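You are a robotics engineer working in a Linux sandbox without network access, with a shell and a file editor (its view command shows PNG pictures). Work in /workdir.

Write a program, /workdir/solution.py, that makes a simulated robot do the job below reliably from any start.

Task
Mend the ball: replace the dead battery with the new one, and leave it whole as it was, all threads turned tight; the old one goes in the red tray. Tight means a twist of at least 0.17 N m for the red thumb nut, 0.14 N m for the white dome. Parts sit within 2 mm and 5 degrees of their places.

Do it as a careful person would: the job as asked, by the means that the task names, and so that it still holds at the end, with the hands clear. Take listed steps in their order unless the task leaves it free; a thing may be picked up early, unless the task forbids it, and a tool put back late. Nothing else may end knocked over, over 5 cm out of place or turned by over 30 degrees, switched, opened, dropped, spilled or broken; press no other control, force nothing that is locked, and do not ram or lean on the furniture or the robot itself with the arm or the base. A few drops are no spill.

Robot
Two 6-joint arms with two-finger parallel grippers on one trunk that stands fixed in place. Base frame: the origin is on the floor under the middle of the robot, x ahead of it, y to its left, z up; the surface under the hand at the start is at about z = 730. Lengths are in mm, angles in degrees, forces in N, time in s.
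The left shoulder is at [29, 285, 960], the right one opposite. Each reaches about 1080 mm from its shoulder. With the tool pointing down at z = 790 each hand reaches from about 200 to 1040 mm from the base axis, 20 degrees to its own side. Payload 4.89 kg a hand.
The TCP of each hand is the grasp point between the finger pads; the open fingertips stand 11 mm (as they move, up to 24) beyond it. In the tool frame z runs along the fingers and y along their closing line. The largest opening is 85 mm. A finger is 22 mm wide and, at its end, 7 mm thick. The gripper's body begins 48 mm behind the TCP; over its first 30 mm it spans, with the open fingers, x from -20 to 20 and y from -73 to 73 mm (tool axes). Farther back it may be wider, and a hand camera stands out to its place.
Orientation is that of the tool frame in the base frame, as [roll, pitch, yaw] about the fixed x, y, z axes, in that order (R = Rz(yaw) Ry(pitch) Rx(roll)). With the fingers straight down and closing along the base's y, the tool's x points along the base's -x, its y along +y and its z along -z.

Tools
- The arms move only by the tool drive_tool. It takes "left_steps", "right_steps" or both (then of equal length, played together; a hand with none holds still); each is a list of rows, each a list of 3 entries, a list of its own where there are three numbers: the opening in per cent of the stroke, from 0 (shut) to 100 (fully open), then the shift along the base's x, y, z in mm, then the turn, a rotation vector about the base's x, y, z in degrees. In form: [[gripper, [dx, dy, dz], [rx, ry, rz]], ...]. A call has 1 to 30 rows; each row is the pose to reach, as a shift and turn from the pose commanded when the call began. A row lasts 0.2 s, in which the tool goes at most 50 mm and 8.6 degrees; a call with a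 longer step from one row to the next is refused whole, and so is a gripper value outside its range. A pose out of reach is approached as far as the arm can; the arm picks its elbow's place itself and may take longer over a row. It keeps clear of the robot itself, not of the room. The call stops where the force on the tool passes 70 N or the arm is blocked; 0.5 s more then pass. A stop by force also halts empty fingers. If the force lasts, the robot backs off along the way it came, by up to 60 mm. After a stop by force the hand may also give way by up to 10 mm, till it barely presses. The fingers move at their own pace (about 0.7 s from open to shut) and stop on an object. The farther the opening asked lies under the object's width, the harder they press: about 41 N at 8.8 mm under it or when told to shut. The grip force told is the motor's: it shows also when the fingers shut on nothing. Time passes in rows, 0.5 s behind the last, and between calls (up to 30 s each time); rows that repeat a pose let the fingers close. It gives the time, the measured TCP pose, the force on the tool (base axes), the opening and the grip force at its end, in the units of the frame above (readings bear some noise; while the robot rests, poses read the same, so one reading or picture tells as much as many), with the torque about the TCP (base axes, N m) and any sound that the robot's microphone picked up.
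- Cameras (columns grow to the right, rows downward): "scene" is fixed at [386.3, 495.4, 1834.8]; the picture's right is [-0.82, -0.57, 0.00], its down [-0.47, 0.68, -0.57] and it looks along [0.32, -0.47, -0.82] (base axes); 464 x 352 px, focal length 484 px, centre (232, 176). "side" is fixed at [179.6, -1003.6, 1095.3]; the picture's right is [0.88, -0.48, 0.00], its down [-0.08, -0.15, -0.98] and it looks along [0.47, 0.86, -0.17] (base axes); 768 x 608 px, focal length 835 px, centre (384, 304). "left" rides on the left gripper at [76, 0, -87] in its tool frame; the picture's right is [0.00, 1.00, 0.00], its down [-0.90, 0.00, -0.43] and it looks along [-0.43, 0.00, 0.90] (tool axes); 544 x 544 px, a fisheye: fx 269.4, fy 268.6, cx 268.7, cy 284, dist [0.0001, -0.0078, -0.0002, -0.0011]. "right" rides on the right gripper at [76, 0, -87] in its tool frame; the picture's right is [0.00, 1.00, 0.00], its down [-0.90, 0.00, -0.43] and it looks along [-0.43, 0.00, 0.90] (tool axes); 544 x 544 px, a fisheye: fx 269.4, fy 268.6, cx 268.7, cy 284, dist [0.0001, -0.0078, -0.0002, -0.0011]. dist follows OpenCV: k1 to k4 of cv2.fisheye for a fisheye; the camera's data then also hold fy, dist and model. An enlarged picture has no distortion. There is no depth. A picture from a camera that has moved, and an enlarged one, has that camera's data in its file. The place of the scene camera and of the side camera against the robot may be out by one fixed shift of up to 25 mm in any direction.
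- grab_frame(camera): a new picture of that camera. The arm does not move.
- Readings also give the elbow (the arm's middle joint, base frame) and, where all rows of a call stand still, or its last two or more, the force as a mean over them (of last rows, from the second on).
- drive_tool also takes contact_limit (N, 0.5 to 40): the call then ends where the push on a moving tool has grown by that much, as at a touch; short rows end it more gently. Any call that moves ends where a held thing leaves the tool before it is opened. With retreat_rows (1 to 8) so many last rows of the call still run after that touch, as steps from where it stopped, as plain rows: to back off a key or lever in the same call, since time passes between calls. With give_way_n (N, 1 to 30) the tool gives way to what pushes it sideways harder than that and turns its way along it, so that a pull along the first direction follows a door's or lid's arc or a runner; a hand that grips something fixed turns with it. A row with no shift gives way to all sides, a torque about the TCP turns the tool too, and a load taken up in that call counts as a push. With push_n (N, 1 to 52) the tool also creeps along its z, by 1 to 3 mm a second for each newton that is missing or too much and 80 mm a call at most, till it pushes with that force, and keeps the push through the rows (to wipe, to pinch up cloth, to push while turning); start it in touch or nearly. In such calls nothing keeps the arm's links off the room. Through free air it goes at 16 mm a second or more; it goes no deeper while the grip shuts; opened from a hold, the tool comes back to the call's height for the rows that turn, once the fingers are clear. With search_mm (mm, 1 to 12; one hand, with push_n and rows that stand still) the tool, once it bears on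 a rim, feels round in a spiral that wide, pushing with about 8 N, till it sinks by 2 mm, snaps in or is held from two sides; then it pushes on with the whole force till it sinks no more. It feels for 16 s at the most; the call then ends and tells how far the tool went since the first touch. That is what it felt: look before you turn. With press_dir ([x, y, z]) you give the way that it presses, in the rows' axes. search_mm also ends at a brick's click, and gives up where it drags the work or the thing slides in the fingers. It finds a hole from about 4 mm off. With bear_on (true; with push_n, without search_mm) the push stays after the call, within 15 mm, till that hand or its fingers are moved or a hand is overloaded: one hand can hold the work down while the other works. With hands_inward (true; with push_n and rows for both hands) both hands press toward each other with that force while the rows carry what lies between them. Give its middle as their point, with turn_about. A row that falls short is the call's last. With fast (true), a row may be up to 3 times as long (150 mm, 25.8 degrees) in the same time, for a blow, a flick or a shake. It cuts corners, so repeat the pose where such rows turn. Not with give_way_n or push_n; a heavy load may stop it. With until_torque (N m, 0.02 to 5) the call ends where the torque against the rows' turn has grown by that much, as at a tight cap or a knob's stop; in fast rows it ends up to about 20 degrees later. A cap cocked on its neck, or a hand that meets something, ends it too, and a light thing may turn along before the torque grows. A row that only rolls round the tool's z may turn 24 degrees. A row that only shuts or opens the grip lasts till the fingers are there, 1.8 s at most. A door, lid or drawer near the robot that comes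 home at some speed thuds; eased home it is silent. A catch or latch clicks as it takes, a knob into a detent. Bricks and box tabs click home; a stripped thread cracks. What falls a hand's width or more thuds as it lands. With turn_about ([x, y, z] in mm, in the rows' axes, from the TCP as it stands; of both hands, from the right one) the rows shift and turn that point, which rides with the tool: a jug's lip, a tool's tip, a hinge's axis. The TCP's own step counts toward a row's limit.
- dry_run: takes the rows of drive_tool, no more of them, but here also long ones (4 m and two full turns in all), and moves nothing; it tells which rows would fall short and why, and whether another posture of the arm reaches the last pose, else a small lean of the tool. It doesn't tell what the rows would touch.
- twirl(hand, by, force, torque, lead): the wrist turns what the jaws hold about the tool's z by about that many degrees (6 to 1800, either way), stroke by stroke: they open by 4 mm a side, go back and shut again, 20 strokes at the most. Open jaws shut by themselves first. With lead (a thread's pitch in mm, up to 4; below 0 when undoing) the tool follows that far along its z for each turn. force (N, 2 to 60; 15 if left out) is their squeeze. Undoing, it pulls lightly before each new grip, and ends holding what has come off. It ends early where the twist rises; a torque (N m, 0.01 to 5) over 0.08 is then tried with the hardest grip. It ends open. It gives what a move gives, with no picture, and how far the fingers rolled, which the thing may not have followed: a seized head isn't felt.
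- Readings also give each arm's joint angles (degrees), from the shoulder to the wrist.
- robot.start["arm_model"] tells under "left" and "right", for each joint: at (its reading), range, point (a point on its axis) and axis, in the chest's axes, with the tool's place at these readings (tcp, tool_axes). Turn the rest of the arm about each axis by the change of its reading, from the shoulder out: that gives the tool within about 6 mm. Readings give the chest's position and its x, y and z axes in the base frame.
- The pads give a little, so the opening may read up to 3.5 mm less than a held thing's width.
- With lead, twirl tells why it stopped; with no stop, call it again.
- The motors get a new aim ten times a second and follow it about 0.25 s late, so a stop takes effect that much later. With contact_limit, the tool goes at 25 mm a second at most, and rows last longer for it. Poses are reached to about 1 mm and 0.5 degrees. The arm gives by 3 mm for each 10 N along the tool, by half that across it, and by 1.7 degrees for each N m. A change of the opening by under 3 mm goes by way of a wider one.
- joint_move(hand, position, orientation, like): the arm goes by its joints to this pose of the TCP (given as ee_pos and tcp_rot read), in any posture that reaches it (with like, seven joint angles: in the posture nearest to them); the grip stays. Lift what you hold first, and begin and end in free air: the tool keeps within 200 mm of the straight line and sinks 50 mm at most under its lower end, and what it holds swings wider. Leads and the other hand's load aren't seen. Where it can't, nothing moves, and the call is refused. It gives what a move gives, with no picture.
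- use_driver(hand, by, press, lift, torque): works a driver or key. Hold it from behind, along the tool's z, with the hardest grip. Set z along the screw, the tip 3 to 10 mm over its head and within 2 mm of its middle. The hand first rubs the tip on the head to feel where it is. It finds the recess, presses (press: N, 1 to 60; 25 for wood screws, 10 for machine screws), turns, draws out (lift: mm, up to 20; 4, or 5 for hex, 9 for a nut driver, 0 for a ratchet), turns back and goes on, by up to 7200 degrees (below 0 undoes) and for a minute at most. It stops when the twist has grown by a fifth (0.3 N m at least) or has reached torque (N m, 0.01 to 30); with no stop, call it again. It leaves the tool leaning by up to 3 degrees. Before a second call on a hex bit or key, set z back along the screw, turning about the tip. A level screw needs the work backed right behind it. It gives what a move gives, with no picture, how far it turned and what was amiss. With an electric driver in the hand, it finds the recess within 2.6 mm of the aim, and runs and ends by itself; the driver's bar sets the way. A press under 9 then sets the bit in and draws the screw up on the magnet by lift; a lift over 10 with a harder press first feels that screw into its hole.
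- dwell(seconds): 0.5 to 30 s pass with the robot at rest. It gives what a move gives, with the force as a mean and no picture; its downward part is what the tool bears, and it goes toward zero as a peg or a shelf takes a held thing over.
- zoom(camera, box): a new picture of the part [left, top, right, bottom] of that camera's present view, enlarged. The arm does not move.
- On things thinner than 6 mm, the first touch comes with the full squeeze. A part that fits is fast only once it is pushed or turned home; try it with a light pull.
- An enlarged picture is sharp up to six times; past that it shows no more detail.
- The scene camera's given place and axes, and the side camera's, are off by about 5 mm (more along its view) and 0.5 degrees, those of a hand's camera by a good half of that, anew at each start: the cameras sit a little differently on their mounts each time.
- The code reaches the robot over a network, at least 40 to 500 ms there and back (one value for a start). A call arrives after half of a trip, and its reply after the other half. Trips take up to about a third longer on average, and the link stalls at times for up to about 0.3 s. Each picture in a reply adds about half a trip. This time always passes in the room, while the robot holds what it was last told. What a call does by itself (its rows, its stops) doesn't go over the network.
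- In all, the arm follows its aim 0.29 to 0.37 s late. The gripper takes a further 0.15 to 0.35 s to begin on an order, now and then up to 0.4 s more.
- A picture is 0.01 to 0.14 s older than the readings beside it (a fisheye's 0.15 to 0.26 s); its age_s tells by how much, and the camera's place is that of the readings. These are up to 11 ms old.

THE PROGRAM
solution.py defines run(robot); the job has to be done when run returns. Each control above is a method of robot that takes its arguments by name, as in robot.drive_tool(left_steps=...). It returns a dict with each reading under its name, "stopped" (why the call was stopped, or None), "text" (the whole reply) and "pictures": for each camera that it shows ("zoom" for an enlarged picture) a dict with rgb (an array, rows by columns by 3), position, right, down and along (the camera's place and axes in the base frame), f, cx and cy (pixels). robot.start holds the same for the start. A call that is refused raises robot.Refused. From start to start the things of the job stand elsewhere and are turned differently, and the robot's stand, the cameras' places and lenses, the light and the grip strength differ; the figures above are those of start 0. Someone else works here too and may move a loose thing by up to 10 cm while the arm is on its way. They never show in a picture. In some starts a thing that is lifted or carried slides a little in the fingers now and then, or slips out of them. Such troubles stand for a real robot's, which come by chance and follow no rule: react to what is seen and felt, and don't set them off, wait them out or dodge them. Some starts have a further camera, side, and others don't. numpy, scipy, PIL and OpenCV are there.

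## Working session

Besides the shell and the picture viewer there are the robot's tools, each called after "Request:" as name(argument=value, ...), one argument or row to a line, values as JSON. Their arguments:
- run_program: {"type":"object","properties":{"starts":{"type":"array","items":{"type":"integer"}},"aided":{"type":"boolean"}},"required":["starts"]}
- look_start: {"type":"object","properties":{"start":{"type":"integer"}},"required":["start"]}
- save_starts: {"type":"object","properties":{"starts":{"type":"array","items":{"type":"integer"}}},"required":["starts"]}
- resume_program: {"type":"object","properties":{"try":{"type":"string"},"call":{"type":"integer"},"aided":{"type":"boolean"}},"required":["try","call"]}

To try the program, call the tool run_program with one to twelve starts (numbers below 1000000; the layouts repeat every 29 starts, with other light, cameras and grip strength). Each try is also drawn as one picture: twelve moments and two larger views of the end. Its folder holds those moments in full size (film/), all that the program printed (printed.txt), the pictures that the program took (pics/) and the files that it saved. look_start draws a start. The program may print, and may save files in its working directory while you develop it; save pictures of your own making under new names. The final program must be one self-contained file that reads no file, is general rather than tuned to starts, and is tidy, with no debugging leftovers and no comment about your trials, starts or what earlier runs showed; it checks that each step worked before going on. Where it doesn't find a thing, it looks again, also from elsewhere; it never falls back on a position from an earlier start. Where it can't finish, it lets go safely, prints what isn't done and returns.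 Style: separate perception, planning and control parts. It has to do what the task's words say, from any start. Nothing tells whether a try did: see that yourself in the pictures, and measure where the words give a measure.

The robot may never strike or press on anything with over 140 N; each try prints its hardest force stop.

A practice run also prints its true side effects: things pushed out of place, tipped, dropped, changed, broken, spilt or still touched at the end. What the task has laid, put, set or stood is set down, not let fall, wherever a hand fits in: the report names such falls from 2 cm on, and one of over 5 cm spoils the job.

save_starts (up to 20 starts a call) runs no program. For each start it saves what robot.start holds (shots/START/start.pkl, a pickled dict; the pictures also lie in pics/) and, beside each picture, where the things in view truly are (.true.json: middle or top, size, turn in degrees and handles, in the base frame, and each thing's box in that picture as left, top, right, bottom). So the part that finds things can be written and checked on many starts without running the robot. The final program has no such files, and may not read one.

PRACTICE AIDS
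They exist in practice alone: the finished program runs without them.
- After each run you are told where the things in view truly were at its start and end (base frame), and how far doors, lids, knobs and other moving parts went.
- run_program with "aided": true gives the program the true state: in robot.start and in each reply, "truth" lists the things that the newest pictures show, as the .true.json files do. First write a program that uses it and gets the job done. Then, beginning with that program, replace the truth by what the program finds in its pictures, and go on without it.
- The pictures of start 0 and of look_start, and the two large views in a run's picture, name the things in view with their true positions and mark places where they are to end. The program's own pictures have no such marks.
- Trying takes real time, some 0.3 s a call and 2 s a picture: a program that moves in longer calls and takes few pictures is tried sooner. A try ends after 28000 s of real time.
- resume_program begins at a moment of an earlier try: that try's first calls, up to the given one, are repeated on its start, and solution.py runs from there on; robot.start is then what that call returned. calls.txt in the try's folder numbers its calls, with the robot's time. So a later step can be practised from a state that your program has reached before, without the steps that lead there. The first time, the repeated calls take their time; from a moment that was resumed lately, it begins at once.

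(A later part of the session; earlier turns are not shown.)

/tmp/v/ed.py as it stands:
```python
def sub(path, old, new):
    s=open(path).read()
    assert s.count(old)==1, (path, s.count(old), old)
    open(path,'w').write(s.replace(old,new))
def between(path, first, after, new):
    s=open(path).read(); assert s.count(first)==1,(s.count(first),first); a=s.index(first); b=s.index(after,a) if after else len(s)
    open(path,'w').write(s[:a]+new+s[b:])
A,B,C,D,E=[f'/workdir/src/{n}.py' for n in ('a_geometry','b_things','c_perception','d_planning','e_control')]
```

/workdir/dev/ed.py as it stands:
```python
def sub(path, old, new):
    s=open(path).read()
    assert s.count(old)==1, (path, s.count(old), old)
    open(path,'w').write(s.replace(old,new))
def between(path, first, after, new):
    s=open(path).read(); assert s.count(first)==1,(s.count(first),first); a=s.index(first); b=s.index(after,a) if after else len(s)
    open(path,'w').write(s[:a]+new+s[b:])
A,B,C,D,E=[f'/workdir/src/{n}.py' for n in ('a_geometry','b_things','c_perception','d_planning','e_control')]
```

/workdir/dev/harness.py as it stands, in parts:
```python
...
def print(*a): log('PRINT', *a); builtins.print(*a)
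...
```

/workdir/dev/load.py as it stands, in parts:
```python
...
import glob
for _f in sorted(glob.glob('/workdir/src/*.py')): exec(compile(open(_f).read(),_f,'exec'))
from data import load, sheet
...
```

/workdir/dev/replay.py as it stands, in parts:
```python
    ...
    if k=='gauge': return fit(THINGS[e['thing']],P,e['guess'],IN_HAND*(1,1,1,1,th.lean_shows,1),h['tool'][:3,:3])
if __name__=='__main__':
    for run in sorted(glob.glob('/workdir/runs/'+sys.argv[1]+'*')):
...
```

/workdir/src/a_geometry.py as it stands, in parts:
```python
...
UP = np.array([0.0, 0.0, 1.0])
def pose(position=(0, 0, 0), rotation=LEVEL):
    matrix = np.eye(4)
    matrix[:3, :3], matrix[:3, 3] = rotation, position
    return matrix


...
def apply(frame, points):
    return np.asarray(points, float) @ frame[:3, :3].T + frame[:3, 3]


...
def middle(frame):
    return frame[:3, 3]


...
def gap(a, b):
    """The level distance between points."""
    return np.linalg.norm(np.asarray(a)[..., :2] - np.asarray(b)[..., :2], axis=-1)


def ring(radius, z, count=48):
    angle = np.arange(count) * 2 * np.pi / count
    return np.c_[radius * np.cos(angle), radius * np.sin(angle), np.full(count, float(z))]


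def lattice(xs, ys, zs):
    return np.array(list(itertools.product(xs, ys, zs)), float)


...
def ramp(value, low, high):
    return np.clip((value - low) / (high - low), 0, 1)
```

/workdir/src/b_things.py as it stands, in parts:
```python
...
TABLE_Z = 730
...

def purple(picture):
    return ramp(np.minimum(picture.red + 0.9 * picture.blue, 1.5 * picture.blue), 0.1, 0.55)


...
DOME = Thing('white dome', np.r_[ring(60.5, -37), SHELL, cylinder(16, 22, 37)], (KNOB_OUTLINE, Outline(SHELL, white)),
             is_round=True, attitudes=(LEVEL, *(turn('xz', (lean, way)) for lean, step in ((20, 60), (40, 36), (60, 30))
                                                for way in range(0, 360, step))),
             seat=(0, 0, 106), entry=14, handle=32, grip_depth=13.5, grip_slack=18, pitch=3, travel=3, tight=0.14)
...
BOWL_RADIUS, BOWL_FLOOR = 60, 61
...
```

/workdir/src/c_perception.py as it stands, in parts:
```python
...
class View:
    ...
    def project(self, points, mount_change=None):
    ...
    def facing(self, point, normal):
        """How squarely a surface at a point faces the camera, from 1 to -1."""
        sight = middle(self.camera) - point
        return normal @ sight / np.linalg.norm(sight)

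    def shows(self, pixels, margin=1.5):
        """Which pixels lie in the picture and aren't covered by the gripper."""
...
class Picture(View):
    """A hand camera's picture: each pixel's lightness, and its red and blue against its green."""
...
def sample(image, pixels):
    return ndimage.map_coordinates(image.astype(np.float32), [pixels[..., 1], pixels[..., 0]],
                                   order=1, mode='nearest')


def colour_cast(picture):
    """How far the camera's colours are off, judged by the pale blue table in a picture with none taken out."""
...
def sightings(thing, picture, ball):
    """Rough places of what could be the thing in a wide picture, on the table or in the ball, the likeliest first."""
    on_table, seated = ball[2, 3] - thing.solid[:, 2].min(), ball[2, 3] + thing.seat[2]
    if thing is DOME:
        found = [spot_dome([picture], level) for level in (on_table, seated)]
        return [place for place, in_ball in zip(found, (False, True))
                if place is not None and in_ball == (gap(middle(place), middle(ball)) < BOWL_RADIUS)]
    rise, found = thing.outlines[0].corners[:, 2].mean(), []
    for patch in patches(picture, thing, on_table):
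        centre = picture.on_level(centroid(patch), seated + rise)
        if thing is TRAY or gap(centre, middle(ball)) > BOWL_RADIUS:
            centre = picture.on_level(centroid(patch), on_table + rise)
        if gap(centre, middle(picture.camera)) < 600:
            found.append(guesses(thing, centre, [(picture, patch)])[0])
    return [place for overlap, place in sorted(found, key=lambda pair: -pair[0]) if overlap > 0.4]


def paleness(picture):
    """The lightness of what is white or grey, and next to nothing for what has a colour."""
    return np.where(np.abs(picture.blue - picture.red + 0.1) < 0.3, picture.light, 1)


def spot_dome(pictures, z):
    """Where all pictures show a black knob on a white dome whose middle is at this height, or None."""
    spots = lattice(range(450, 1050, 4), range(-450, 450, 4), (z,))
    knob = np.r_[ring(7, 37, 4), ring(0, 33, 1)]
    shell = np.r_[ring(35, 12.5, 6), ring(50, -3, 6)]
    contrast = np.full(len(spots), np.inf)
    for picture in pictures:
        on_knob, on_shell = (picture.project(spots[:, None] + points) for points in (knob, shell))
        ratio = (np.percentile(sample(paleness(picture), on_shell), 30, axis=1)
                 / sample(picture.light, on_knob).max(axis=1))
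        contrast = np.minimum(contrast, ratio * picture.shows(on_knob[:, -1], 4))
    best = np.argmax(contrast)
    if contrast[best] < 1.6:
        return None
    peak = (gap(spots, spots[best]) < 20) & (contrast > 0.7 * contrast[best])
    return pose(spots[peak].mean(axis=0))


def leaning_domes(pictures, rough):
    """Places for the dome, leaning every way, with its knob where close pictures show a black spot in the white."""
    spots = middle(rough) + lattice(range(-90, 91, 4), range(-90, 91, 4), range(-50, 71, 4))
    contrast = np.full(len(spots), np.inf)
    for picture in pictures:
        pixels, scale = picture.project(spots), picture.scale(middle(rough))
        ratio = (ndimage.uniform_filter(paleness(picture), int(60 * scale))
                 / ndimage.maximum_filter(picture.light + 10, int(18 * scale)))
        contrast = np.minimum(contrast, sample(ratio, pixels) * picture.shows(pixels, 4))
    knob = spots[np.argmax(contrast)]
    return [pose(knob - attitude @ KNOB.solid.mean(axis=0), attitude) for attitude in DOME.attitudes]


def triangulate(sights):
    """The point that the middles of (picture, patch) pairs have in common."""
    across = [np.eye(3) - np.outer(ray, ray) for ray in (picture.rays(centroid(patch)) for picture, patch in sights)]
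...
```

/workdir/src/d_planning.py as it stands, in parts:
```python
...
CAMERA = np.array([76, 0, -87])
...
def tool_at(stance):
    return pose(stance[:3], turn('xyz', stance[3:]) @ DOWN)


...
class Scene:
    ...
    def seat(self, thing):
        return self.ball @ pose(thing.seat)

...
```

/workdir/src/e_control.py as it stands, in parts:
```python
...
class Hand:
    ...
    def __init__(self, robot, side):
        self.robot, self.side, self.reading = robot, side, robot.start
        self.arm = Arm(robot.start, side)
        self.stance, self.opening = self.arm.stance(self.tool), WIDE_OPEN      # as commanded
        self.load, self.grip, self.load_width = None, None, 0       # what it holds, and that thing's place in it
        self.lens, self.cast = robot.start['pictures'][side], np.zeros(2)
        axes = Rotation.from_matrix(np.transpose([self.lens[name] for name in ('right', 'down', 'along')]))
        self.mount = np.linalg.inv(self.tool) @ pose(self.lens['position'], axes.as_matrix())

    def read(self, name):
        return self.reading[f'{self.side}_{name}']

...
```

View /tmp/v/o.png

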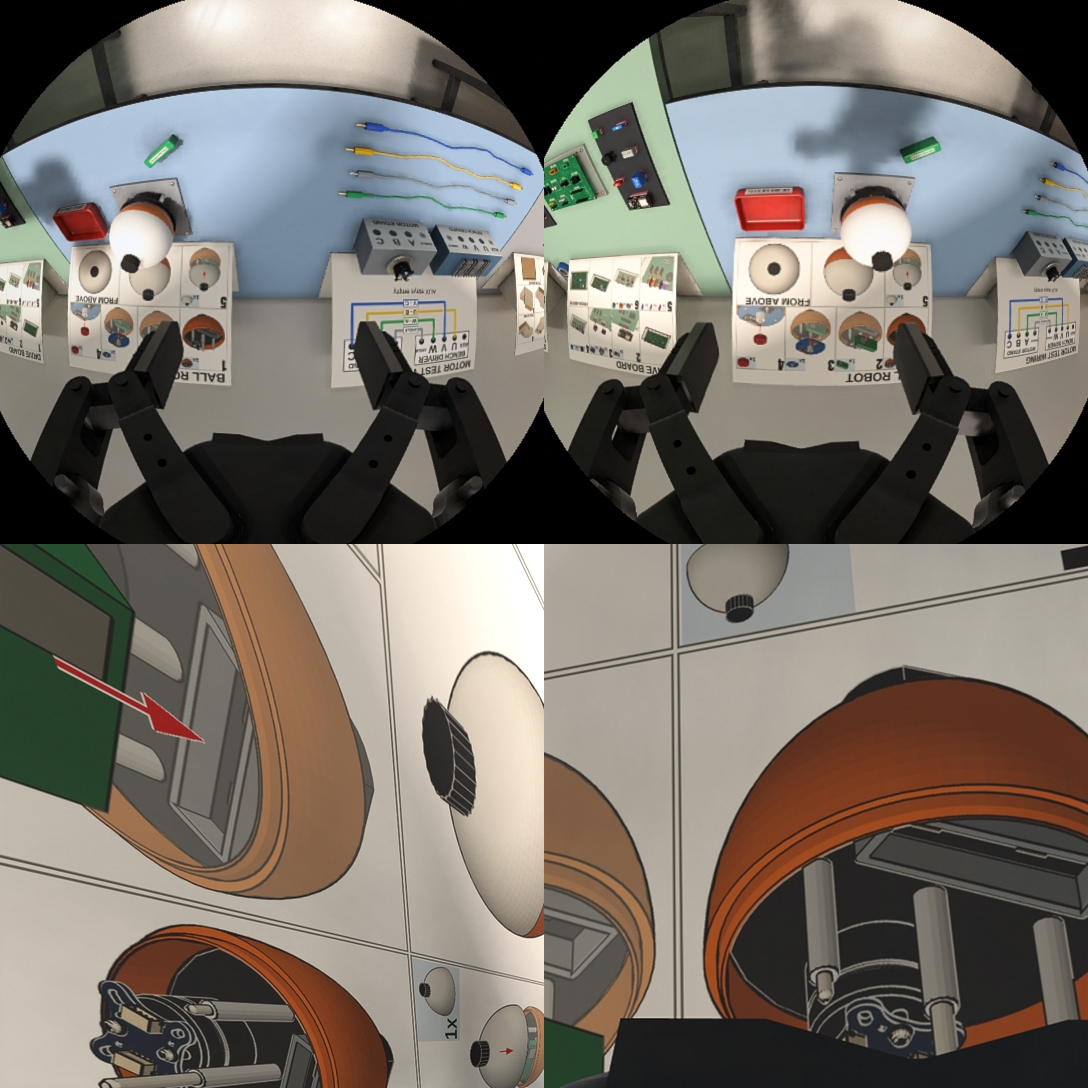

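```bash
cd /workdir; cat > dev/survey_eval.py <<'EOF'
"""replays the survey on all runs' first pictures"""
import sys, json, glob, os, re, pickle, numpy as np
from PIL import Image
src = ''.join(open(f).read() for f in sorted(glob.glob('/workdir/src/*.py')))
exec(src)
def load(path):
    d = json.load(open(path[:-4] + '.json')); d['rgb'] = np.array(Image.open(path).convert('RGB')); return d
def cam(d): return pose(d['position'], Rotation.from_matrix(np.transpose([d[k] for k in ('right', 'down', 'along')])).as_matrix())
def survey_pictures(run):
    pics = []
    for side, sense in (('left', 1), ('right', -1)):
        fs = sorted(glob.glob(f'{run}/pics/0*_{side}.png'))
        if len(fs) < 3: return None
        d = load(fs[2]); tool = tool_at(np.array([620, 170 * sense, 1080, 0, -30, 0]))
        if np.linalg.norm(np.subtract(d['position'], apply(tool, CAMERA))) > 15: return None
        mount = np.linalg.inv(tool) @ cam(d)
        cast = colour_cast(Picture(d, tool, mount, 85, np.zeros(2)))
        pics.append(Picture(d, tool, mount, 85, cast))
    return pics
def contrast_map(pictures, z):
    spots = lattice(range(450, 1050, 4), range(-450, 450, 4), (z,))
    knob = np.r_[ring(7, 37, 4), ring(0, 33, 1)]
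    shell = np.r_[ring(35, 12.5, 6), ring(50, -3, 6)]
    each = []
    for picture in pictures:
        on_knob, on_shell = (picture.project(spots[:, None] + points) for points in (knob, shell))
        ratio = (np.percentile(sample(paleness(picture), on_shell), 30, axis=1) / sample(picture.light, on_knob).max(axis=1))
        each.append(ratio * picture.shows(on_knob[:, -1], 4))
    return spots, np.array(each)
if __name__ == '__main__':
    for run in sorted(glob.glob('/workdir/runs/*')):
        if len(sys.argv) > 1 and not re.search(sys.argv[1], run): continue
        pics = survey_pictures(run)
        if not pics: continue
        spots, each = contrast_map(pics, 836); c = each.min(axis=0); out = []
        for k in range(3):
            b = np.argmax(c); out.append(f'{spots[b][:2]} {c[b]:.2f} ({each[0, b]:.1f},{each[1, b]:.1f})'); c = np.where(gap(spots, spots[b]) < 40, 0, c)
        print(os.path.basename(run), ' | '.join(out))
EOF
python dev/survey_eval.py
```

```text
015_start0 [818. -10.] 3.73 (3.7,3.8) | [1018.  142.] 2.23 (2.3,2.2) | [818. 418.] 1.49 (4.1,1.5)
016_start1 [766.  42.] 3.91 (3.9,4.0) | [962. 234.] 2.28 (2.3,2.3) | [1006.  250.] 1.83 (1.8,1.8)
017_start1 [766.  42.] 3.86 (3.9,4.2) | [962. 234.] 2.28 (2.3,2.3) | [1006.  250.] 1.81 (1.9,1.8)
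018_start12 [810.  86.] 3.51 (3.5,3.5) | [994. 250.] 2.24 (2.3,2.2) | [1026.  278.] 1.87 (1.9,1.9)
018_start15 [858.  90.] 4.51 (4.5,4.6) | [ 902. -422.] 1.36 (1.7,1.4) | [1014. -450.] 1.19 (1.2,1.3)
018_start2 [814. -10.] 3.00 (3.4,3.0) | [1022.  150.] 2.27 (2.3,2.3) | [1046.  182.] 1.96 (2.0,2.0)
018_start3 [810.  90.] 4.11 (4.1,4.2) | [1034.  190.] 2.23 (2.2,2.3) | [1006. -450.] 1.56 (1.6,1.6)
018_start5 [762.  82.] 4.13 (4.1,4.1) | [974. 258.] 2.29 (2.3,2.3) | [1006.  294.] 2.00 (2.0,2.0)
018_start6 [814.  42.] 4.54 (4.5,4.7) | [998. 254.] 2.26 (2.3,2.4) | [1042.  278.] 2.10 (2.1,2.1)
018_start7 [810. -62.] 4.21 (4.2,4.5) | [1002.   14.] 2.25 (2.2,2.4) | [1010.   54.] 1.64 (1.6,1.9)
018_start8 [766. -14.] 3.34 (3.3,3.9) | [950. 146.] 2.20 (2.2,2.3) | [986. 174.] 2.00 (2.1,2.0)
019_start3 [810.  90.] 4.13 (4.1,4.2) | [1034.  190.] 2.25 (2.3,2.3) | [1038.  -10.] 1.53 (1.5,1.5)
020_start3 [810.  90.] 4.11 (4.1,4.2) | [1034.  190.] 2.23 (2.2,2.3) | [1006. -450.] 1.56 (1.6,1.6)
022_start13 [762. -58.] 4.09 (4.1,4.4) | [926.  30.] 2.38 (2.4,2.5) | [778. 386.] 1.75 (3.3,1.8)
022_start14 [818. -10.] 4.28 (4.3,4.3) | [1038.   22.] 1.95 (1.9,2.1) | [1018. -146.] 1.50 (1.5,1.5)
022_start16 [806. -58.] 4.38 (4.4,4.9) | [818. 382.] 1.55 (3.7,1.5) | [ 994. -114.] 1.47 (1.6,1.5)
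022_start17 [766.  34.] 4.00 (4.0,4.0) | [986. 134.] 2.19 (2.3,2.2) | [1010.  166.] 1.83 (1.8,1.9)
022_start18 [762.  38.] 4.02 (4.0,4.3) | [958. 150.] 2.19 (2.2,2.2) | [982. 182.] 1.74 (1.7,1.9)
022_start19 [766.  38.] 4.02 (4.1,4.0) | [930. 226.] 2.30 (2.3,2.4) | [970. 246.] 2.01 (2.2,2.0)
022_start21 [758. -10.] 3.61 (3.6,3.7) | [974. 158.] 2.24 (2.3,2.2) | [1010.  182.] 1.68 (2.1,1.7)
022_start22 [770.  42.] 4.23 (4.2,4.2) | [946. 146.] 2.29 (2.3,2.3) | [986. 158.] 1.98 (2.0,2.0)
022_start23 [862.  90.] 4.52 (4.5,4.7) | [1046.  202.] 1.40 (2.1,1.4) | [1046.   -2.] 1.33 (1.4,1.3)
022_start24 [762.  42.] 3.72 (3.7,4.0) | [950. 202.] 2.25 (2.3,2.4) | [990. 222.] 2.07 (2.1,2.1)
022_start25 [862.  86.] 4.15 (4.2,4.3) | [1046.  162.] 2.15 (2.2,2.2) | [ 906. -426.] 1.31 (1.7,1.3)
022_start26 [814. -10.] 3.87 (3.9,3.9) | [1022. -130.] 1.47 (1.5,1.5) | [822. 418.] 1.44 (2.5,1.4)
024_start0 [818. -10.] 3.73 (3.7,3.8) | [1018.  142.] 2.23 (2.3,2.2) | [814. 418.] 1.49 (1.6,1.5)
024_start1 [766.  42.] 3.91 (3.9,4.1) | [962. 234.] 2.27 (2.3,2.3) | [1006.  250.] 1.83 (1.8,1.8)
024_start10 [818. -10.] 3.43 (3.4,3.6) | [1014.  150.] 2.24 (2.3,2.2) | [822. 414.] 1.60 (1.6,1.6)
024_start11 [814. 138.] 3.97 (4.0,4.3) | [1006.  258.] 2.24 (2.2,2.3) | [1002.  138.] 1.45 (1.5,1.5)
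024_start27 [770. -10.] 4.56 (4.6,4.6) | [958. 146.] 2.24 (2.3,2.2) | [998. 154.] 2.01 (2.0,2.0)
024_start28 [810.  90.] 3.95 (3.9,4.2) | [1030.  290.] 2.27 (2.3,2.3) | [1002. -446.] 1.56 (1.6,1.6)
024_start4 [866. -58.] 3.50 (3.5,3.6) | [862. 382.] 1.56 (3.0,1.6) | [1046. -162.] 1.40 (1.4,1.4)
024_start9 [766.  42.] 4.65 (4.6,4.7) | [974. 146.] 2.29 (2.4,2.3) | [1014.  142.] 1.63 (1.6,1.6)
025_start100 [766. -58.] 3.92 (3.9,3.9) | [930.  30.] 2.37 (2.4,2.4) | [786. 386.] 1.99 (3.0,2.0)
025_start101 [814. -10.] 1.94 (1.9,2.8) | [1018.   18.] 1.90 (1.9,2.0) | [1006. -146.] 1.39 (1.4,1.4)
025_start102 [ 902. -410.] 1.20 (1.2,1.2) | [ 950. -226.] 1.18 (1.3,1.2) | [1014. -114.] 1.17 (1.2,1.2)
025_start103 [814. -66.] 4.19 (4.2,4.6) | [818. 370.] 1.63 (4.0,1.6) | [1002. -118.] 1.48 (1.5,1.5)
025_start104 [770.  42.] 4.09 (4.1,4.1) | [974. 138.] 2.19 (2.2,2.3) | [1010.  158.] 2.01 (2.1,2.0)
025_start105 [766.  38.] 4.38 (4.4,4.6) | [966. 162.] 2.15 (2.1,2.3) | [958. -30.] 1.52 (1.5,1.5)
025_start106 [758.  42.] 4.11 (4.1,4.3) | [934. 218.] 2.27 (2.3,2.3) | [966. 246.] 1.94 (2.0,1.9)
025_start107 [814.  86.] 4.31 (4.7,4.3) | [1026.  162.] 2.33 (2.3,2.4) | [1002. -450.] 1.52 (1.5,1.5)
025_start108 [770.  -6.] 3.94 (3.9,4.0) | [982. 162.] 2.33 (2.4,2.3) | [1014.  190.] 1.99 (2.2,2.0)
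025_start109 [766.  42.] 4.47 (4.5,4.5) | [942. 154.] 2.11 (2.1,2.2) | [982. 154.] 1.90 (1.9,2.0)
025_start110 [866.  90.] 3.94 (3.9,4.1) | [1046.  218.] 2.26 (2.3,2.3) | [1046.   10.] 1.48 (1.5,1.5)
025_start111 [770.  42.] 4.39 (4.4,4.6) | [954. 210.] 2.13 (2.1,2.1) | [994. 218.] 1.90 (2.1,1.9)
033_start112 [866.  86.] 2.34 (2.3,2.5) | [1022.  142.] 2.19 (2.2,2.6) | [1046.  178.] 1.87 (1.9,2.1)
033_start113 [814.  -6.] 3.02 (3.5,3.0) | [822. 422.] 1.60 (3.8,1.6) | [1010. -130.] 1.46 (1.5,1.5)
033_start114 [762. -10.] 4.09 (4.5,4.1) | [938. 138.] 2.20 (2.2,2.3) | [978. 130.] 1.95 (2.0,1.9)
033_start115 [810.  86.] 4.17 (4.2,4.2) | [1034.  290.] 2.18 (2.2,2.4) | [1006. -450.] 1.53 (1.7,1.5)
033_start116 [822. -10.] 4.08 (4.1,4.5) | [1022.  154.] 2.23 (2.4,2.2) | [1034.   26.] 1.41 (1.4,1.4)
033_start117 [766.  42.] 4.55 (4.5,4.7) | [962. 230.] 2.28 (2.3,2.3) | [998. 250.] 2.01 (2.0,2.1)
033_start118 [818. -14.] 4.75 (4.7,4.8) | [1034.  146.] 2.34 (2.4,2.3) | [822. 414.] 1.72 (4.9,1.7)
033_start119 [818.  82.] 2.49 (2.5,2.7) | [1030.  158.] 2.25 (2.3,2.3) | [1010. -450.] 1.37 (1.4,1.4)
038_start120 [862. -62.] 4.20 (4.2,4.2) | [1042. -158.] 1.45 (1.5,1.5) | [ 938. -306.] 1.41 (1.6,1.4)
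038_start121 [766.  94.] 4.62 (4.6,4.6) | [970. 270.] 2.29 (2.3,2.4) | [1010.  294.] 2.05 (2.1,2.0)
038_start122 [818.  38.] 3.92 (3.9,3.9) | [994. 254.] 2.35 (2.4,2.3) | [1042.  274.] 2.05 (2.1,2.0)
038_start123 [810. -58.] 3.59 (3.7,3.6) | [1002.   14.] 2.13 (2.2,2.1) | [814. 370.] 1.58 (1.6,1.7)
038_start124 [766.  -6.] 4.09 (4.1,4.4) | [946. 170.] 2.29 (2.3,2.3) | [986. 174.] 1.96 (2.0,2.0)
038_start125 [770.  38.] 3.66 (3.7,3.7) | [978. 118.] 2.19 (2.2,2.2) | [1010.  142.] 1.85 (2.0,1.9)
040_start126 [810. -10.] 3.87 (3.9,4.1) | [1010.  126.] 2.33 (2.3,2.4) | [1042.  150.] 2.09 (2.1,2.1)
040_start127 [806. 138.] 2.89 (2.9,3.3) | [1010.  234.] 2.29 (2.4,2.3) | [1034.  270.] 2.17 (2.2,2.2)
040_start128 [810.  90.] 4.17 (4.2,4.3) | [1010.  250.] 2.29 (2.3,2.3) | [1046.  274.] 1.99 (2.1,2.0)
040_start129 [762. -58.] 3.52 (3.5,4.4) | [934.  34.] 2.16 (2.2,2.4) | [778. 382.] 1.91 (4.2,1.9)
041_start200 [814. -10.] 2.63 (3.6,2.6) | [1002. -126.] 1.47 (1.5,1.5) | [ 902. -294.] 1.34 (1.3,1.4)
041_start201 [770.  -6.] 3.80 (3.8,3.8) | [938. 134.] 2.18 (2.3,2.2) | [982. 150.] 2.05 (2.2,2.1)
041_start202 [814.  86.] 3.96 (4.0,4.0) | [1034.  290.] 2.41 (2.4,2.4) | [1030.  182.] 1.50 (1.5,1.5)
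041_start203 [814. -10.] 3.02 (3.6,3.0) | [1014.  146.] 2.26 (2.4,2.3) | [818. 414.] 1.35 (2.4,1.3)
041_start204 [758.  38.] 4.43 (4.4,4.7) | [954. 230.] 2.27 (2.3,2.3) | [990. 266.] 1.88 (1.9,2.0)
041_start205 [818. -10.] 2.58 (3.8,2.6) | [1026.  146.] 2.26 (2.3,2.4) | [822. 410.] 1.56 (2.8,1.6)
041_start206 [818.  90.] 3.75 (4.5,3.8) | [1026.  170.] 2.31 (2.3,2.3) | [ 994. -446.] 1.53 (1.5,1.5)
041_start207 [866. -62.] 3.14 (3.1,4.1) | [1046. -154.] 1.44 (1.4,1.4) | [ 938. -310.] 1.31 (1.3,1.3)
041_start208 [766.  90.] 3.99 (4.1,4.0) | [974. 270.] 2.36 (2.4,2.4) | [1018.  294.] 1.91 (2.1,1.9)
041_start209 [818.  38.] 4.66 (4.8,4.7) | [1010.  246.] 2.27 (2.3,2.3) | [1042.  270.] 1.91 (1.9,2.0)
041_start210 [986.  26.] 2.22 (2.2,2.2) | [1026.   14.] 1.85 (1.9,1.9) | [982. -74.] 1.47 (1.5,1.5)
041_start211 [762. -14.] 3.28 (3.3,4.6) | [938. 142.] 2.15 (2.2,2.3) | [974. 166.] 1.93 (2.1,1.9)
```

```bash
cd /workdir; cat > /tmp/t.py <<'EOF'
import sys; sys.argv=['x']; __name__='m'
exec(open('/workdir/dev/survey_eval.py').read())
np.set_printoptions(precision=2, suppress=True, linewidth=200)
crops=[]
for run,xy in (('041_start210',(821,-60)),('025_start102',(871,90)),('025_start101',(821,-10)),('033_start112',(871,90)),('033_start119',(821,90)),('041_start205',(821,-10)),('041_start209',(821,40))):
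    pics=survey_pictures('/workdir/runs/'+run)
    spot=np.array([*xy,836.]); knob = np.r_[ring(7, 37, 4), ring(0, 33, 1)]; shell = np.r_[ring(35, 12.5, 6), ring(50, -3, 6)]
    for p,side in zip(pics,('left','right')):
        a,b=p.project(spot+knob),p.project(spot+shell)
        print(run,side,'knob',sample(p.light,a).round(),'shell',sample(p.light,b).round(),'tint',sample(p.blue-p.red,b))
        f=sorted(glob.glob(f'/workdir/runs/{run}/pics/0*_{side}.png'))[2]; im=np.array(Image.open(f).convert('RGB')); c=p.project(spot).astype(int)
        crops.append(cv2.resize(im[c[1]-60:c[1]+60,c[0]-60:c[0]+60],(240,240),interpolation=cv2.INTER_CUBIC))
crops+= [np.zeros_like(crops[0])]*(16-len(crops))
Image.fromarray(np.vstack([np.hstack(crops[i:i+4]) for i in range(0,16,4)])).save('/tmp/v/o.png')
EOF
python /tmp/t.py; head -3 runs/025_start102/log.txt
```

```text
041_start210 left knob [121.  54.  56. 138.  56.] shell [200. 228. 252. 254. 242. 116. 204. 166. 241. 251. 129. 242.] tint [-0.07 -0.    0.08  0.12  0.04 -0.03 -0.06 -0.14  0.03  0.08  0.17  0.06]
041_start210 right knob [118. 128.  54.  53.  54.] shell [ 52. 125. 235. 255. 256. 249.  53. 116. 159. 252. 254. 231.] tint [-0.07 -0.02  0.01  0.11  0.11  0.06 -0.05 -0.12  0.23  0.08  0.09  0.01]
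025_start102 left knob [64. 67. 70. 68. 70.] shell [ 68. 253. 261. 261. 261. 222.  64. 245. 258. 261. 261. 260.] tint [-0.08  0.15  0.24  0.24  0.24  0.   -0.12  0.06  0.21  0.24  0.24  0.23]
025_start102 right knob [58. 59. 60. 59. 60.] shell [185.  60. 256. 261. 261. 255. 238. 208. 226. 258. 256. 236.] tint [ 0.05 -0.09  0.18  0.19  0.19  0.13  0.13  0.13  0.15  0.16  0.15  0.03]
025_start101 left knob [ 84.  67.  70. 114.  69.] shell [ 69. 261. 261. 261. 261. 148. 243. 261. 261. 260. 233. 178.] tint [ 0.02  0.02  0.02  0.02  0.02 -0.67  0.    0.02  0.02  0.02  0.25 -0.29]
025_start101 right knob [171. 131.  57.  59.  57.] shell [144. 236. 249. 261. 261. 258. 197. 236. 203. 261. 261. 253.] tint [-0.07 -0.06  0.05  0.01  0.01 -0.   -0.07 -0.04  0.24  0.01  0.01 -0.03]
033_start112 left knob [129.  80.  57.  78.  57.] shell [ 72. 248. 261. 261. 261. 207.  60. 158. 254. 261. 259. 211.] tint [-0.06 -0.05  0.04  0.04  0.04 -0.08 -0.03 -0.13 -0.    0.04  0.02 -0.06]
033_start112 right knob [ 83. 166.  53.  47.  48.] shell [ 54. 207. 164. 245. 247. 236. 226. 211. 166. 227. 229. 219.] tint [-0.13 -0.05  0.26  0.    0.01 -0.02 -0.03 -0.04  0.3  -0.02 -0.01 -0.03]
033_start119 left knob [74. 77. 80. 77. 79.] shell [ 75. 261. 261. 261. 260. 259.  77. 253. 260. 261. 261. 261.] tint [0.03 0.17 0.17 0.17 0.17 0.16 0.02 0.1  0.17 0.17 0.17 0.17]
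033_start119 right knob [113. 156.  63.  61.  63.] shell [124. 112. 159. 244. 245. 245. 175. 173. 161. 244. 245. 244.] tint [0.04 0.19 0.33 0.13 0.13 0.12 0.05 0.22 0.38 0.13 0.13 0.11]
041_start205 left knob [73. 52. 53. 64. 54.] shell [170. 232. 254. 258. 254. 174. 226. 211. 237. 249. 215. 216.] tint [-0.02 -0.02  0.04  0.09  0.05 -0.06 -0.02 -0.03  0.    0.02  0.18 -0.02]
041_start205 right knob [53. 83. 50. 50. 50.] shell [ 50. 198. 231. 256. 258. 251. 144. 196. 170. 245. 249. 236.] tint [-0.03 -0.03  0.06  0.07  0.06  0.02 -0.08 -0.02  0.27  0.02  0.02 -0.01]
041_start209 left knob [42. 44. 44. 44. 45.] shell [ 66. 210. 237. 258. 241. 202. 200. 200. 214. 231. 226. 233.] tint [-0.1  -0.04 -0.    0.08  0.01 -0.03 -0.03 -0.04 -0.02 -0.01 -0.01 -0.01]
041_start209 right knob [44. 44. 44. 44. 43.] shell [139.  82. 223. 241. 238. 227. 208. 191. 157. 224. 222. 200.] tint [-0.05 -0.14 -0.    0.03  0.02 -0.01 -0.03 -0.08  0.17 -0.01 -0.02 -0.03]
[14 17s] ball [867.3  92.7 730. ] left [array([ 10.4, -13.3]), array([  8.7, -10.3])]
[26 39s]     knob [8, 10, 11, 12, 13] q 0.94 shift [ 3.8 -2.5 -0.7] [871.1  90.2 835.3] err [ 0.1  0.2 -0.7] yaw 0.0 tilt 0.0/0 [-1.   1.  -0.6  0.3  0.2  0.2]
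[29 48s]     knob [8, 10, 11, 12, 13] q 0.93 shift [ 0.  0. -0.] [871.1  90.2 835.9] err [ 0.1  0.2 -0.1] yaw 0.0 tilt 0.0/0 [-1.   1.2 -1.2  0.3  0.2  0.2]
```

View /tmp/v/o.png

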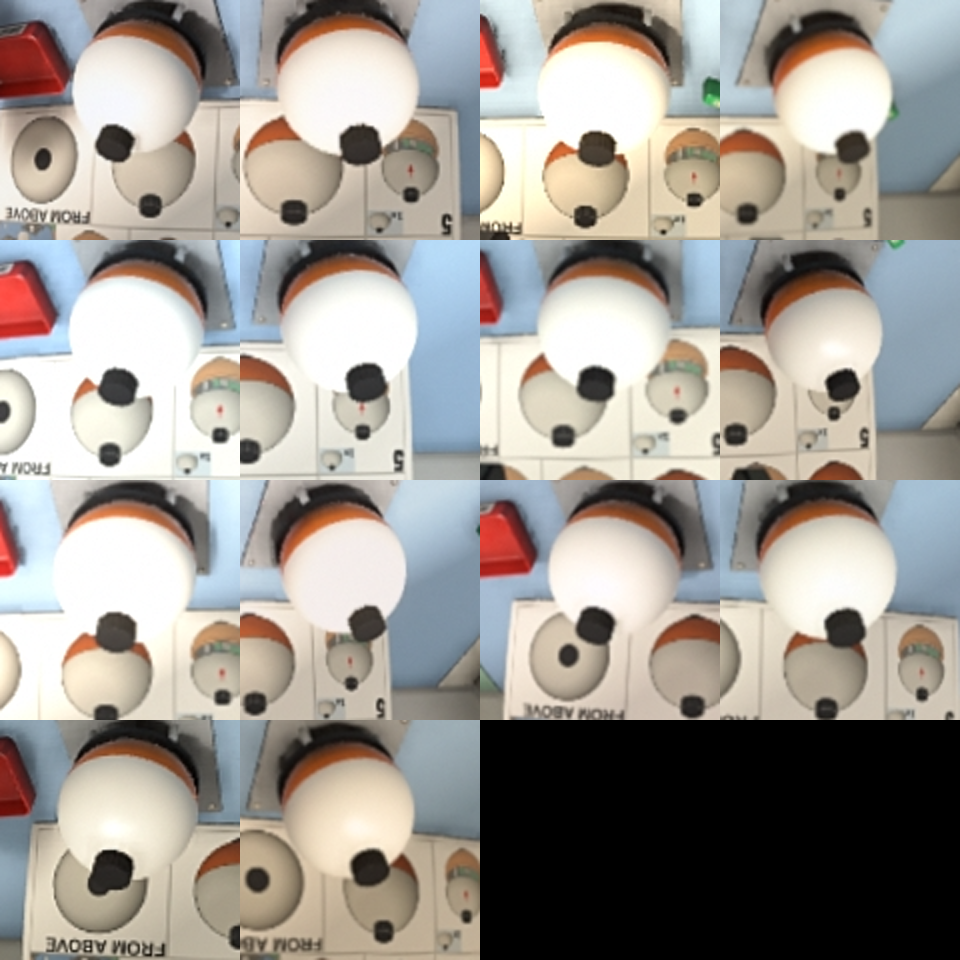

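```bash
cd /workdir; cat > /tmp/e.py <<'EOF'
exec(open('/workdir/dev/ed.py').read())
s = open(C).read()
a, b = s.index('def paleness(picture):'), s.index('def leaning_domes(')
s = s[:a] + '''def paleness(picture):
    """The lightness of what is white or grey, and next to nothing for what has a colour."""
    return np.where((np.abs(picture.blue - picture.red + 0.1) < 0.3) | (picture.light > 240), picture.light, 1)


def spot_domes(picture, z):
    """The places at this height where a picture shows a black knob on a white dome, the clearest first."""
    spots = lattice(range(450, 1050, 4), range(-450, 450, 4), (z,))
    knob = np.r_[ring(7, 37, 4), ring(0, 33, 1)]
    shell = np.r_[ring(35, 12.5, 6), ring(50, -3, 6)]
    on_knob, on_shell = (picture.project(spots[:, None] + points) for points in (knob, shell))
    contrast = (np.percentile(sample(paleness(picture), on_shell), 30, axis=1)
                / sample(picture.light, on_knob).max(axis=1) * picture.shows(on_knob[:, -1], 4))
    while contrast.max() > 1.6:
        near = gap(spots, spots[np.argmax(contrast)]) < 30
        yield pose(spots[near & (contrast > 0.7 * contrast.max())].mean(axis=0))
        contrast[near] = 0


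def is_whole_ball(picture, dome):
    """Whether a picture shows the ball's two halves, white over orange, where they would be with its dome here."""
    shares = []
    for look, latitude in ((orange, -15), (not_orange, 20)):
        normals = ring(np.cos(np.radians(latitude)), np.sin(np.radians(latitude)))
        points = apply(dome, 60 * normals - 37 * UP)
        seen = [picture.facing(point, normal) > 0.15 for point, normal in zip(points, normals)]
        shares.append(sample(look(picture), picture.project(points[seen])).sum() / max(sum(seen), 1))
    return min(shares) > 0.5


def spot_ball(pictures):
    """The place of the dome where two wide pictures agree that it sits on the ball, or None."""
    seen = [[middle(dome) for dome in spot_domes(picture, TABLE_Z + DOME.seat[2]) if is_whole_ball(picture, dome)]
            for picture in pictures]
    return next((pose((one + other) / 2) for one, other in itertools.product(*seen) if gap(one, other) < 35), None)


''' + s[b:]
open(C, 'w').write(s)
sub(C, '''        found = [spot_dome([picture], level) for level in (on_table, seated)]
        return [place for place, in_ball in zip(found, (False, True))
                if place is not None and in_ball == (gap(middle(place), middle(ball)) < BOWL_RADIUS)]
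''', '''        return [place for level in (on_table, seated) for place in spot_domes(picture, level)
                if (level == seated) == (gap(middle(place), middle(ball)) < BOWL_RADIUS)]
''')
sub(B, '''def purple(picture):''', '''def orange(picture):
    return ramp(np.minimum(picture.red, -picture.blue), 0.1, 0.3)


def not_orange(picture):
    return 1 - orange(picture)


def purple(picture):''')
EOF
python /tmp/e.py
cat > /tmp/t.py <<'EOF'
import sys; sys.argv=['x']; __name__='m'
exec(open('/workdir/dev/survey_eval.py').read())
np.set_printoptions(precision=2, suppress=True, linewidth=200)
def shares(picture,dome):
    out=[]
    for look, latitude in ((orange, -15), (not_orange, 20)):
        normals = ring(np.cos(np.radians(latitude)), np.sin(np.radians(latitude)))
        points = apply(dome, 60 * normals - 37 * UP)
        seen = [picture.facing(point, normal) > 0.15 for point, normal in zip(points, normals)]
        out.append(round(float(sample(look(picture), picture.project(points[seen])).sum() / max(sum(seen), 1)),2))
    return out
for run in sorted(glob.glob('/workdir/runs/*')):
    pics=survey_pictures(run)
    if not pics: continue
    b=spot_ball(pics); txt=''
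    for p in pics:
        L=[(middle(d)[:2],shares(p,d)) for d in spot_domes(p,836)]
        true=[l for l in L if b is not None and gap(l[0],middle(b))<25]; false=[l for l in L if b is None or gap(l[0],middle(b))>=25]
        txt+=f' | n={len(L)} true {[(t[0].round().tolist(),t[1]) for t in true]} worst false {max([min(f[1]) for f in false],default=0)}'
    print(os.path.basename(run)[4:], None if b is None else middle(b)[:2].round(), txt)
EOF
python /tmp/t.py
```

```text
start0 None  | n=8 true [] worst false 0.0 | n=9 true [] worst false 0.15
start1 None  | n=8 true [] worst false 0.0 | n=13 true [] worst false 0.07
start1 None  | n=8 true [] worst false 0.0 | n=13 true [] worst false 0.07
start12 None  | n=9 true [] worst false 0.0 | n=10 true [] worst false 0.02
start15 [878.  92.]  | n=10 true [([858.0, 92.0], [0.01, 1.0]), ([874.0, 86.0], [0.79, 1.0])] worst false 0.01 | n=7 true [([864.0, 87.0], [0.05, 1.0]), ([882.0, 98.0], [0.85, 1.0])] worst false 0.04
start2 None  | n=8 true [] worst false 0.0 | n=11 true [] worst false 0.0
start3 None  | n=10 true [] worst false 0.12 | n=10 true [] worst false 0.04
start5 None  | n=9 true [] worst false 0.0 | n=10 true [] worst false 0.05
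start6 None  | n=8 true [] worst false 0.31 | n=14 true [] worst false 0.89
start7 None  | n=12 true [] worst false 0.14 | n=7 true [] worst false 0.08
start8 None  | n=9 true [] worst false 0.01 | n=10 true [] worst false 0.01
start3 None  | n=9 true [] worst false 0.0 | n=10 true [] worst false 0.8
start3 None  | n=10 true [] worst false 0.12 | n=10 true [] worst false 0.04
start13 None  | n=9 true [] worst false 0.08 | n=10 true [] worst false 0.06
start14 None  | n=10 true [] worst false 0.05 | n=9 true [] worst false 0.84
start16 None  | n=11 true [] worst false 0.76 | n=6 true [] worst false 0.0
start17 None  | n=10 true [] worst false 0.03 | n=11 true [] worst false 0.0
start18 None  | n=8 true [] worst false 0.0 | n=11 true [] worst false 0.01
start19 None  | n=8 true [] worst false 0.06 | n=14 true [] worst false 0.06
start21 None  | n=9 true [] worst false 0.08 | n=8 true [] worst false 0.02
start22 None  | n=8 true [] worst false 0.0 | n=13 true [] worst false 0.64
start23 [880.  92.]  | n=12 true [([858.0, 92.0], [0.0, 1.0]), ([874.0, 84.0], [0.8, 1.0])] worst false 0.01 | n=7 true [([868.0, 88.0], [0.25, 1.0]), ([885.0, 99.0], [0.8, 1.0])] worst false 0.08
start24 None  | n=10 true [] worst false 0.0 | n=10 true [] worst false 0.01
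start25 None  | n=9 true [] worst false 0.11 | n=11 true [] worst false 0.51
start26 None  | n=10 true [] worst false 0.65 | n=5 true [] worst false 0.0
start0 None  | n=8 true [] worst false 0.0 | n=9 true [] worst false 0.0
start1 None  | n=8 true [] worst false 0.0 | n=13 true [] worst false 0.07
start10 None  | n=7 true [] worst false 0.0 | n=15 true [] worst false 0.13
start11 None  | n=12 true [] worst false 0.01 | n=11 true [] worst false 0.51
start27 None  | n=10 true [] worst false 0.13 | n=10 true [] worst false 0.09
start28 None  | n=9 true [] worst false 0.0 | n=9 true [] worst false 0.28
start4 None  | n=9 true [] worst false 0.0 | n=6 true [] worst false 0.0
start9 None  | n=9 true [] worst false 0.01 | n=11 true [] worst false 0.12
start100 None  | n=10 true [] worst false 0.01 | n=9 true [] worst false 0.0
start101 None  | n=10 true [] worst false 0.0 | n=7 true [] worst false 0.0
start102 None  | n=11 true [] worst false 0.03 | n=8 true [] worst false 0.21
start103 None  | n=10 true [] worst false 0.55 | n=6 true [] worst false 0.0
start104 None  | n=11 true [] worst false 0.12 | n=12 true [] worst false 0.0
start105 None  | n=9 true [] worst false 0.0 | n=11 true [] worst false 0.06
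start106 None  | n=8 true [] worst false 0.0 | n=14 true [] worst false 0.06
start107 None  | n=9 true [] worst false 0.0 | n=10 true [] worst false 0.71
start108 None  | n=9 true [] worst false 0.0 | n=10 true [] worst false 0.01
start109 None  | n=8 true [] worst false 0.01 | n=12 true [] worst false 0.03
start110 None  | n=11 true [] worst false 0.02 | n=9 true [] worst false 0.78
start111 None  | n=8 true [] worst false 0.0 | n=13 true [] worst false 0.74
start112 None  | n=10 true [] worst false 0.07 | n=11 true [] worst false 0.86
start113 None  | n=10 true [] worst false 0.02 | n=8 true [] worst false 0.71
start114 None  | n=11 true [] worst false 0.69 | n=11 true [] worst false 0.04
start115 None  | n=10 true [] worst false 0.0 | n=10 true [] worst false 0.29
start116 None  | n=8 true [] worst false 0.02 | n=9 true [] worst false 0.02
start117 None  | n=8 true [] worst false 0.0 | n=13 true [] worst false 0.62
start118 [832. -14.]  | n=8 true [([816.0, -9.0], [0.0, 1.0]), ([834.0, -17.0], [0.72, 1.0])] worst false 0.0 | n=10 true [([813.0, -18.0], [0.0, 1.0]), ([830.0, -10.0], [0.79, 1.0])] worst false 0.02
start119 None  | n=11 true [] worst false 0.0 | n=9 true [] worst false 0.41
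start120 None  | n=9 true [] worst false 0.02 | n=7 true [] worst false 0.05
start121 None  | n=10 true [] worst false 0.0 | n=12 true [] worst false 0.52
start122 None  | n=8 true [] worst false 0.22 | n=10 true [] worst false 0.04
start123 None  | n=12 true [] worst false 0.0 | n=8 true [] worst false 0.03
start124 None  | n=9 true [] worst false 0.01 | n=10 true [] worst false 0.04
start125 None  | n=9 true [] worst false 0.0 | n=12 true [] worst false 0.18
start126 None  | n=11 true [] worst false 0.75 | n=12 true [] worst false 0.07
start127 None  | n=15 true [] worst false 0.05 | n=15 true [] worst false 0.9
start128 None  | n=10 true [] worst false 0.0 | n=12 true [] worst false 0.06
start129 None  | n=12 true [] worst false 0.1 | n=10 true [] worst false 0.06
start200 None  | n=8 true [] worst false 0.02 | n=5 true [] worst false 0.0
start201 None  | n=7 true [] worst false 0.0 | n=13 true [] worst false 0.05
start202 None  | n=7 true [] worst false 0.0 | n=10 true [] worst false 0.26
start203 None  | n=8 true [] worst false 0.0 | n=10 true [] worst false 0.16
start204 None  | n=8 true [] worst false 0.0 | n=13 true [] worst false 0.09
start205 None  | n=9 true [] worst false 0.0 | n=8 true [] worst false 0.03
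start206 None  | n=10 true [] worst false 0.0 | n=11 true [] worst false 0.81
start207 None  | n=12 true [] worst false 0.81 | n=7 true [] worst false 0.0
start208 None  | n=10 true [] worst false 0.0 | n=12 true [] worst false 0.11
start209 None  | n=8 true [] worst false 0.39 | n=13 true [] worst false 0.08
start210 None  | n=14 true [] worst false 0.81 | n=10 true [] worst false 0.09
start211 None  | n=11 true [] worst false 0.0 | n=13 true [] worst false 0.03
```

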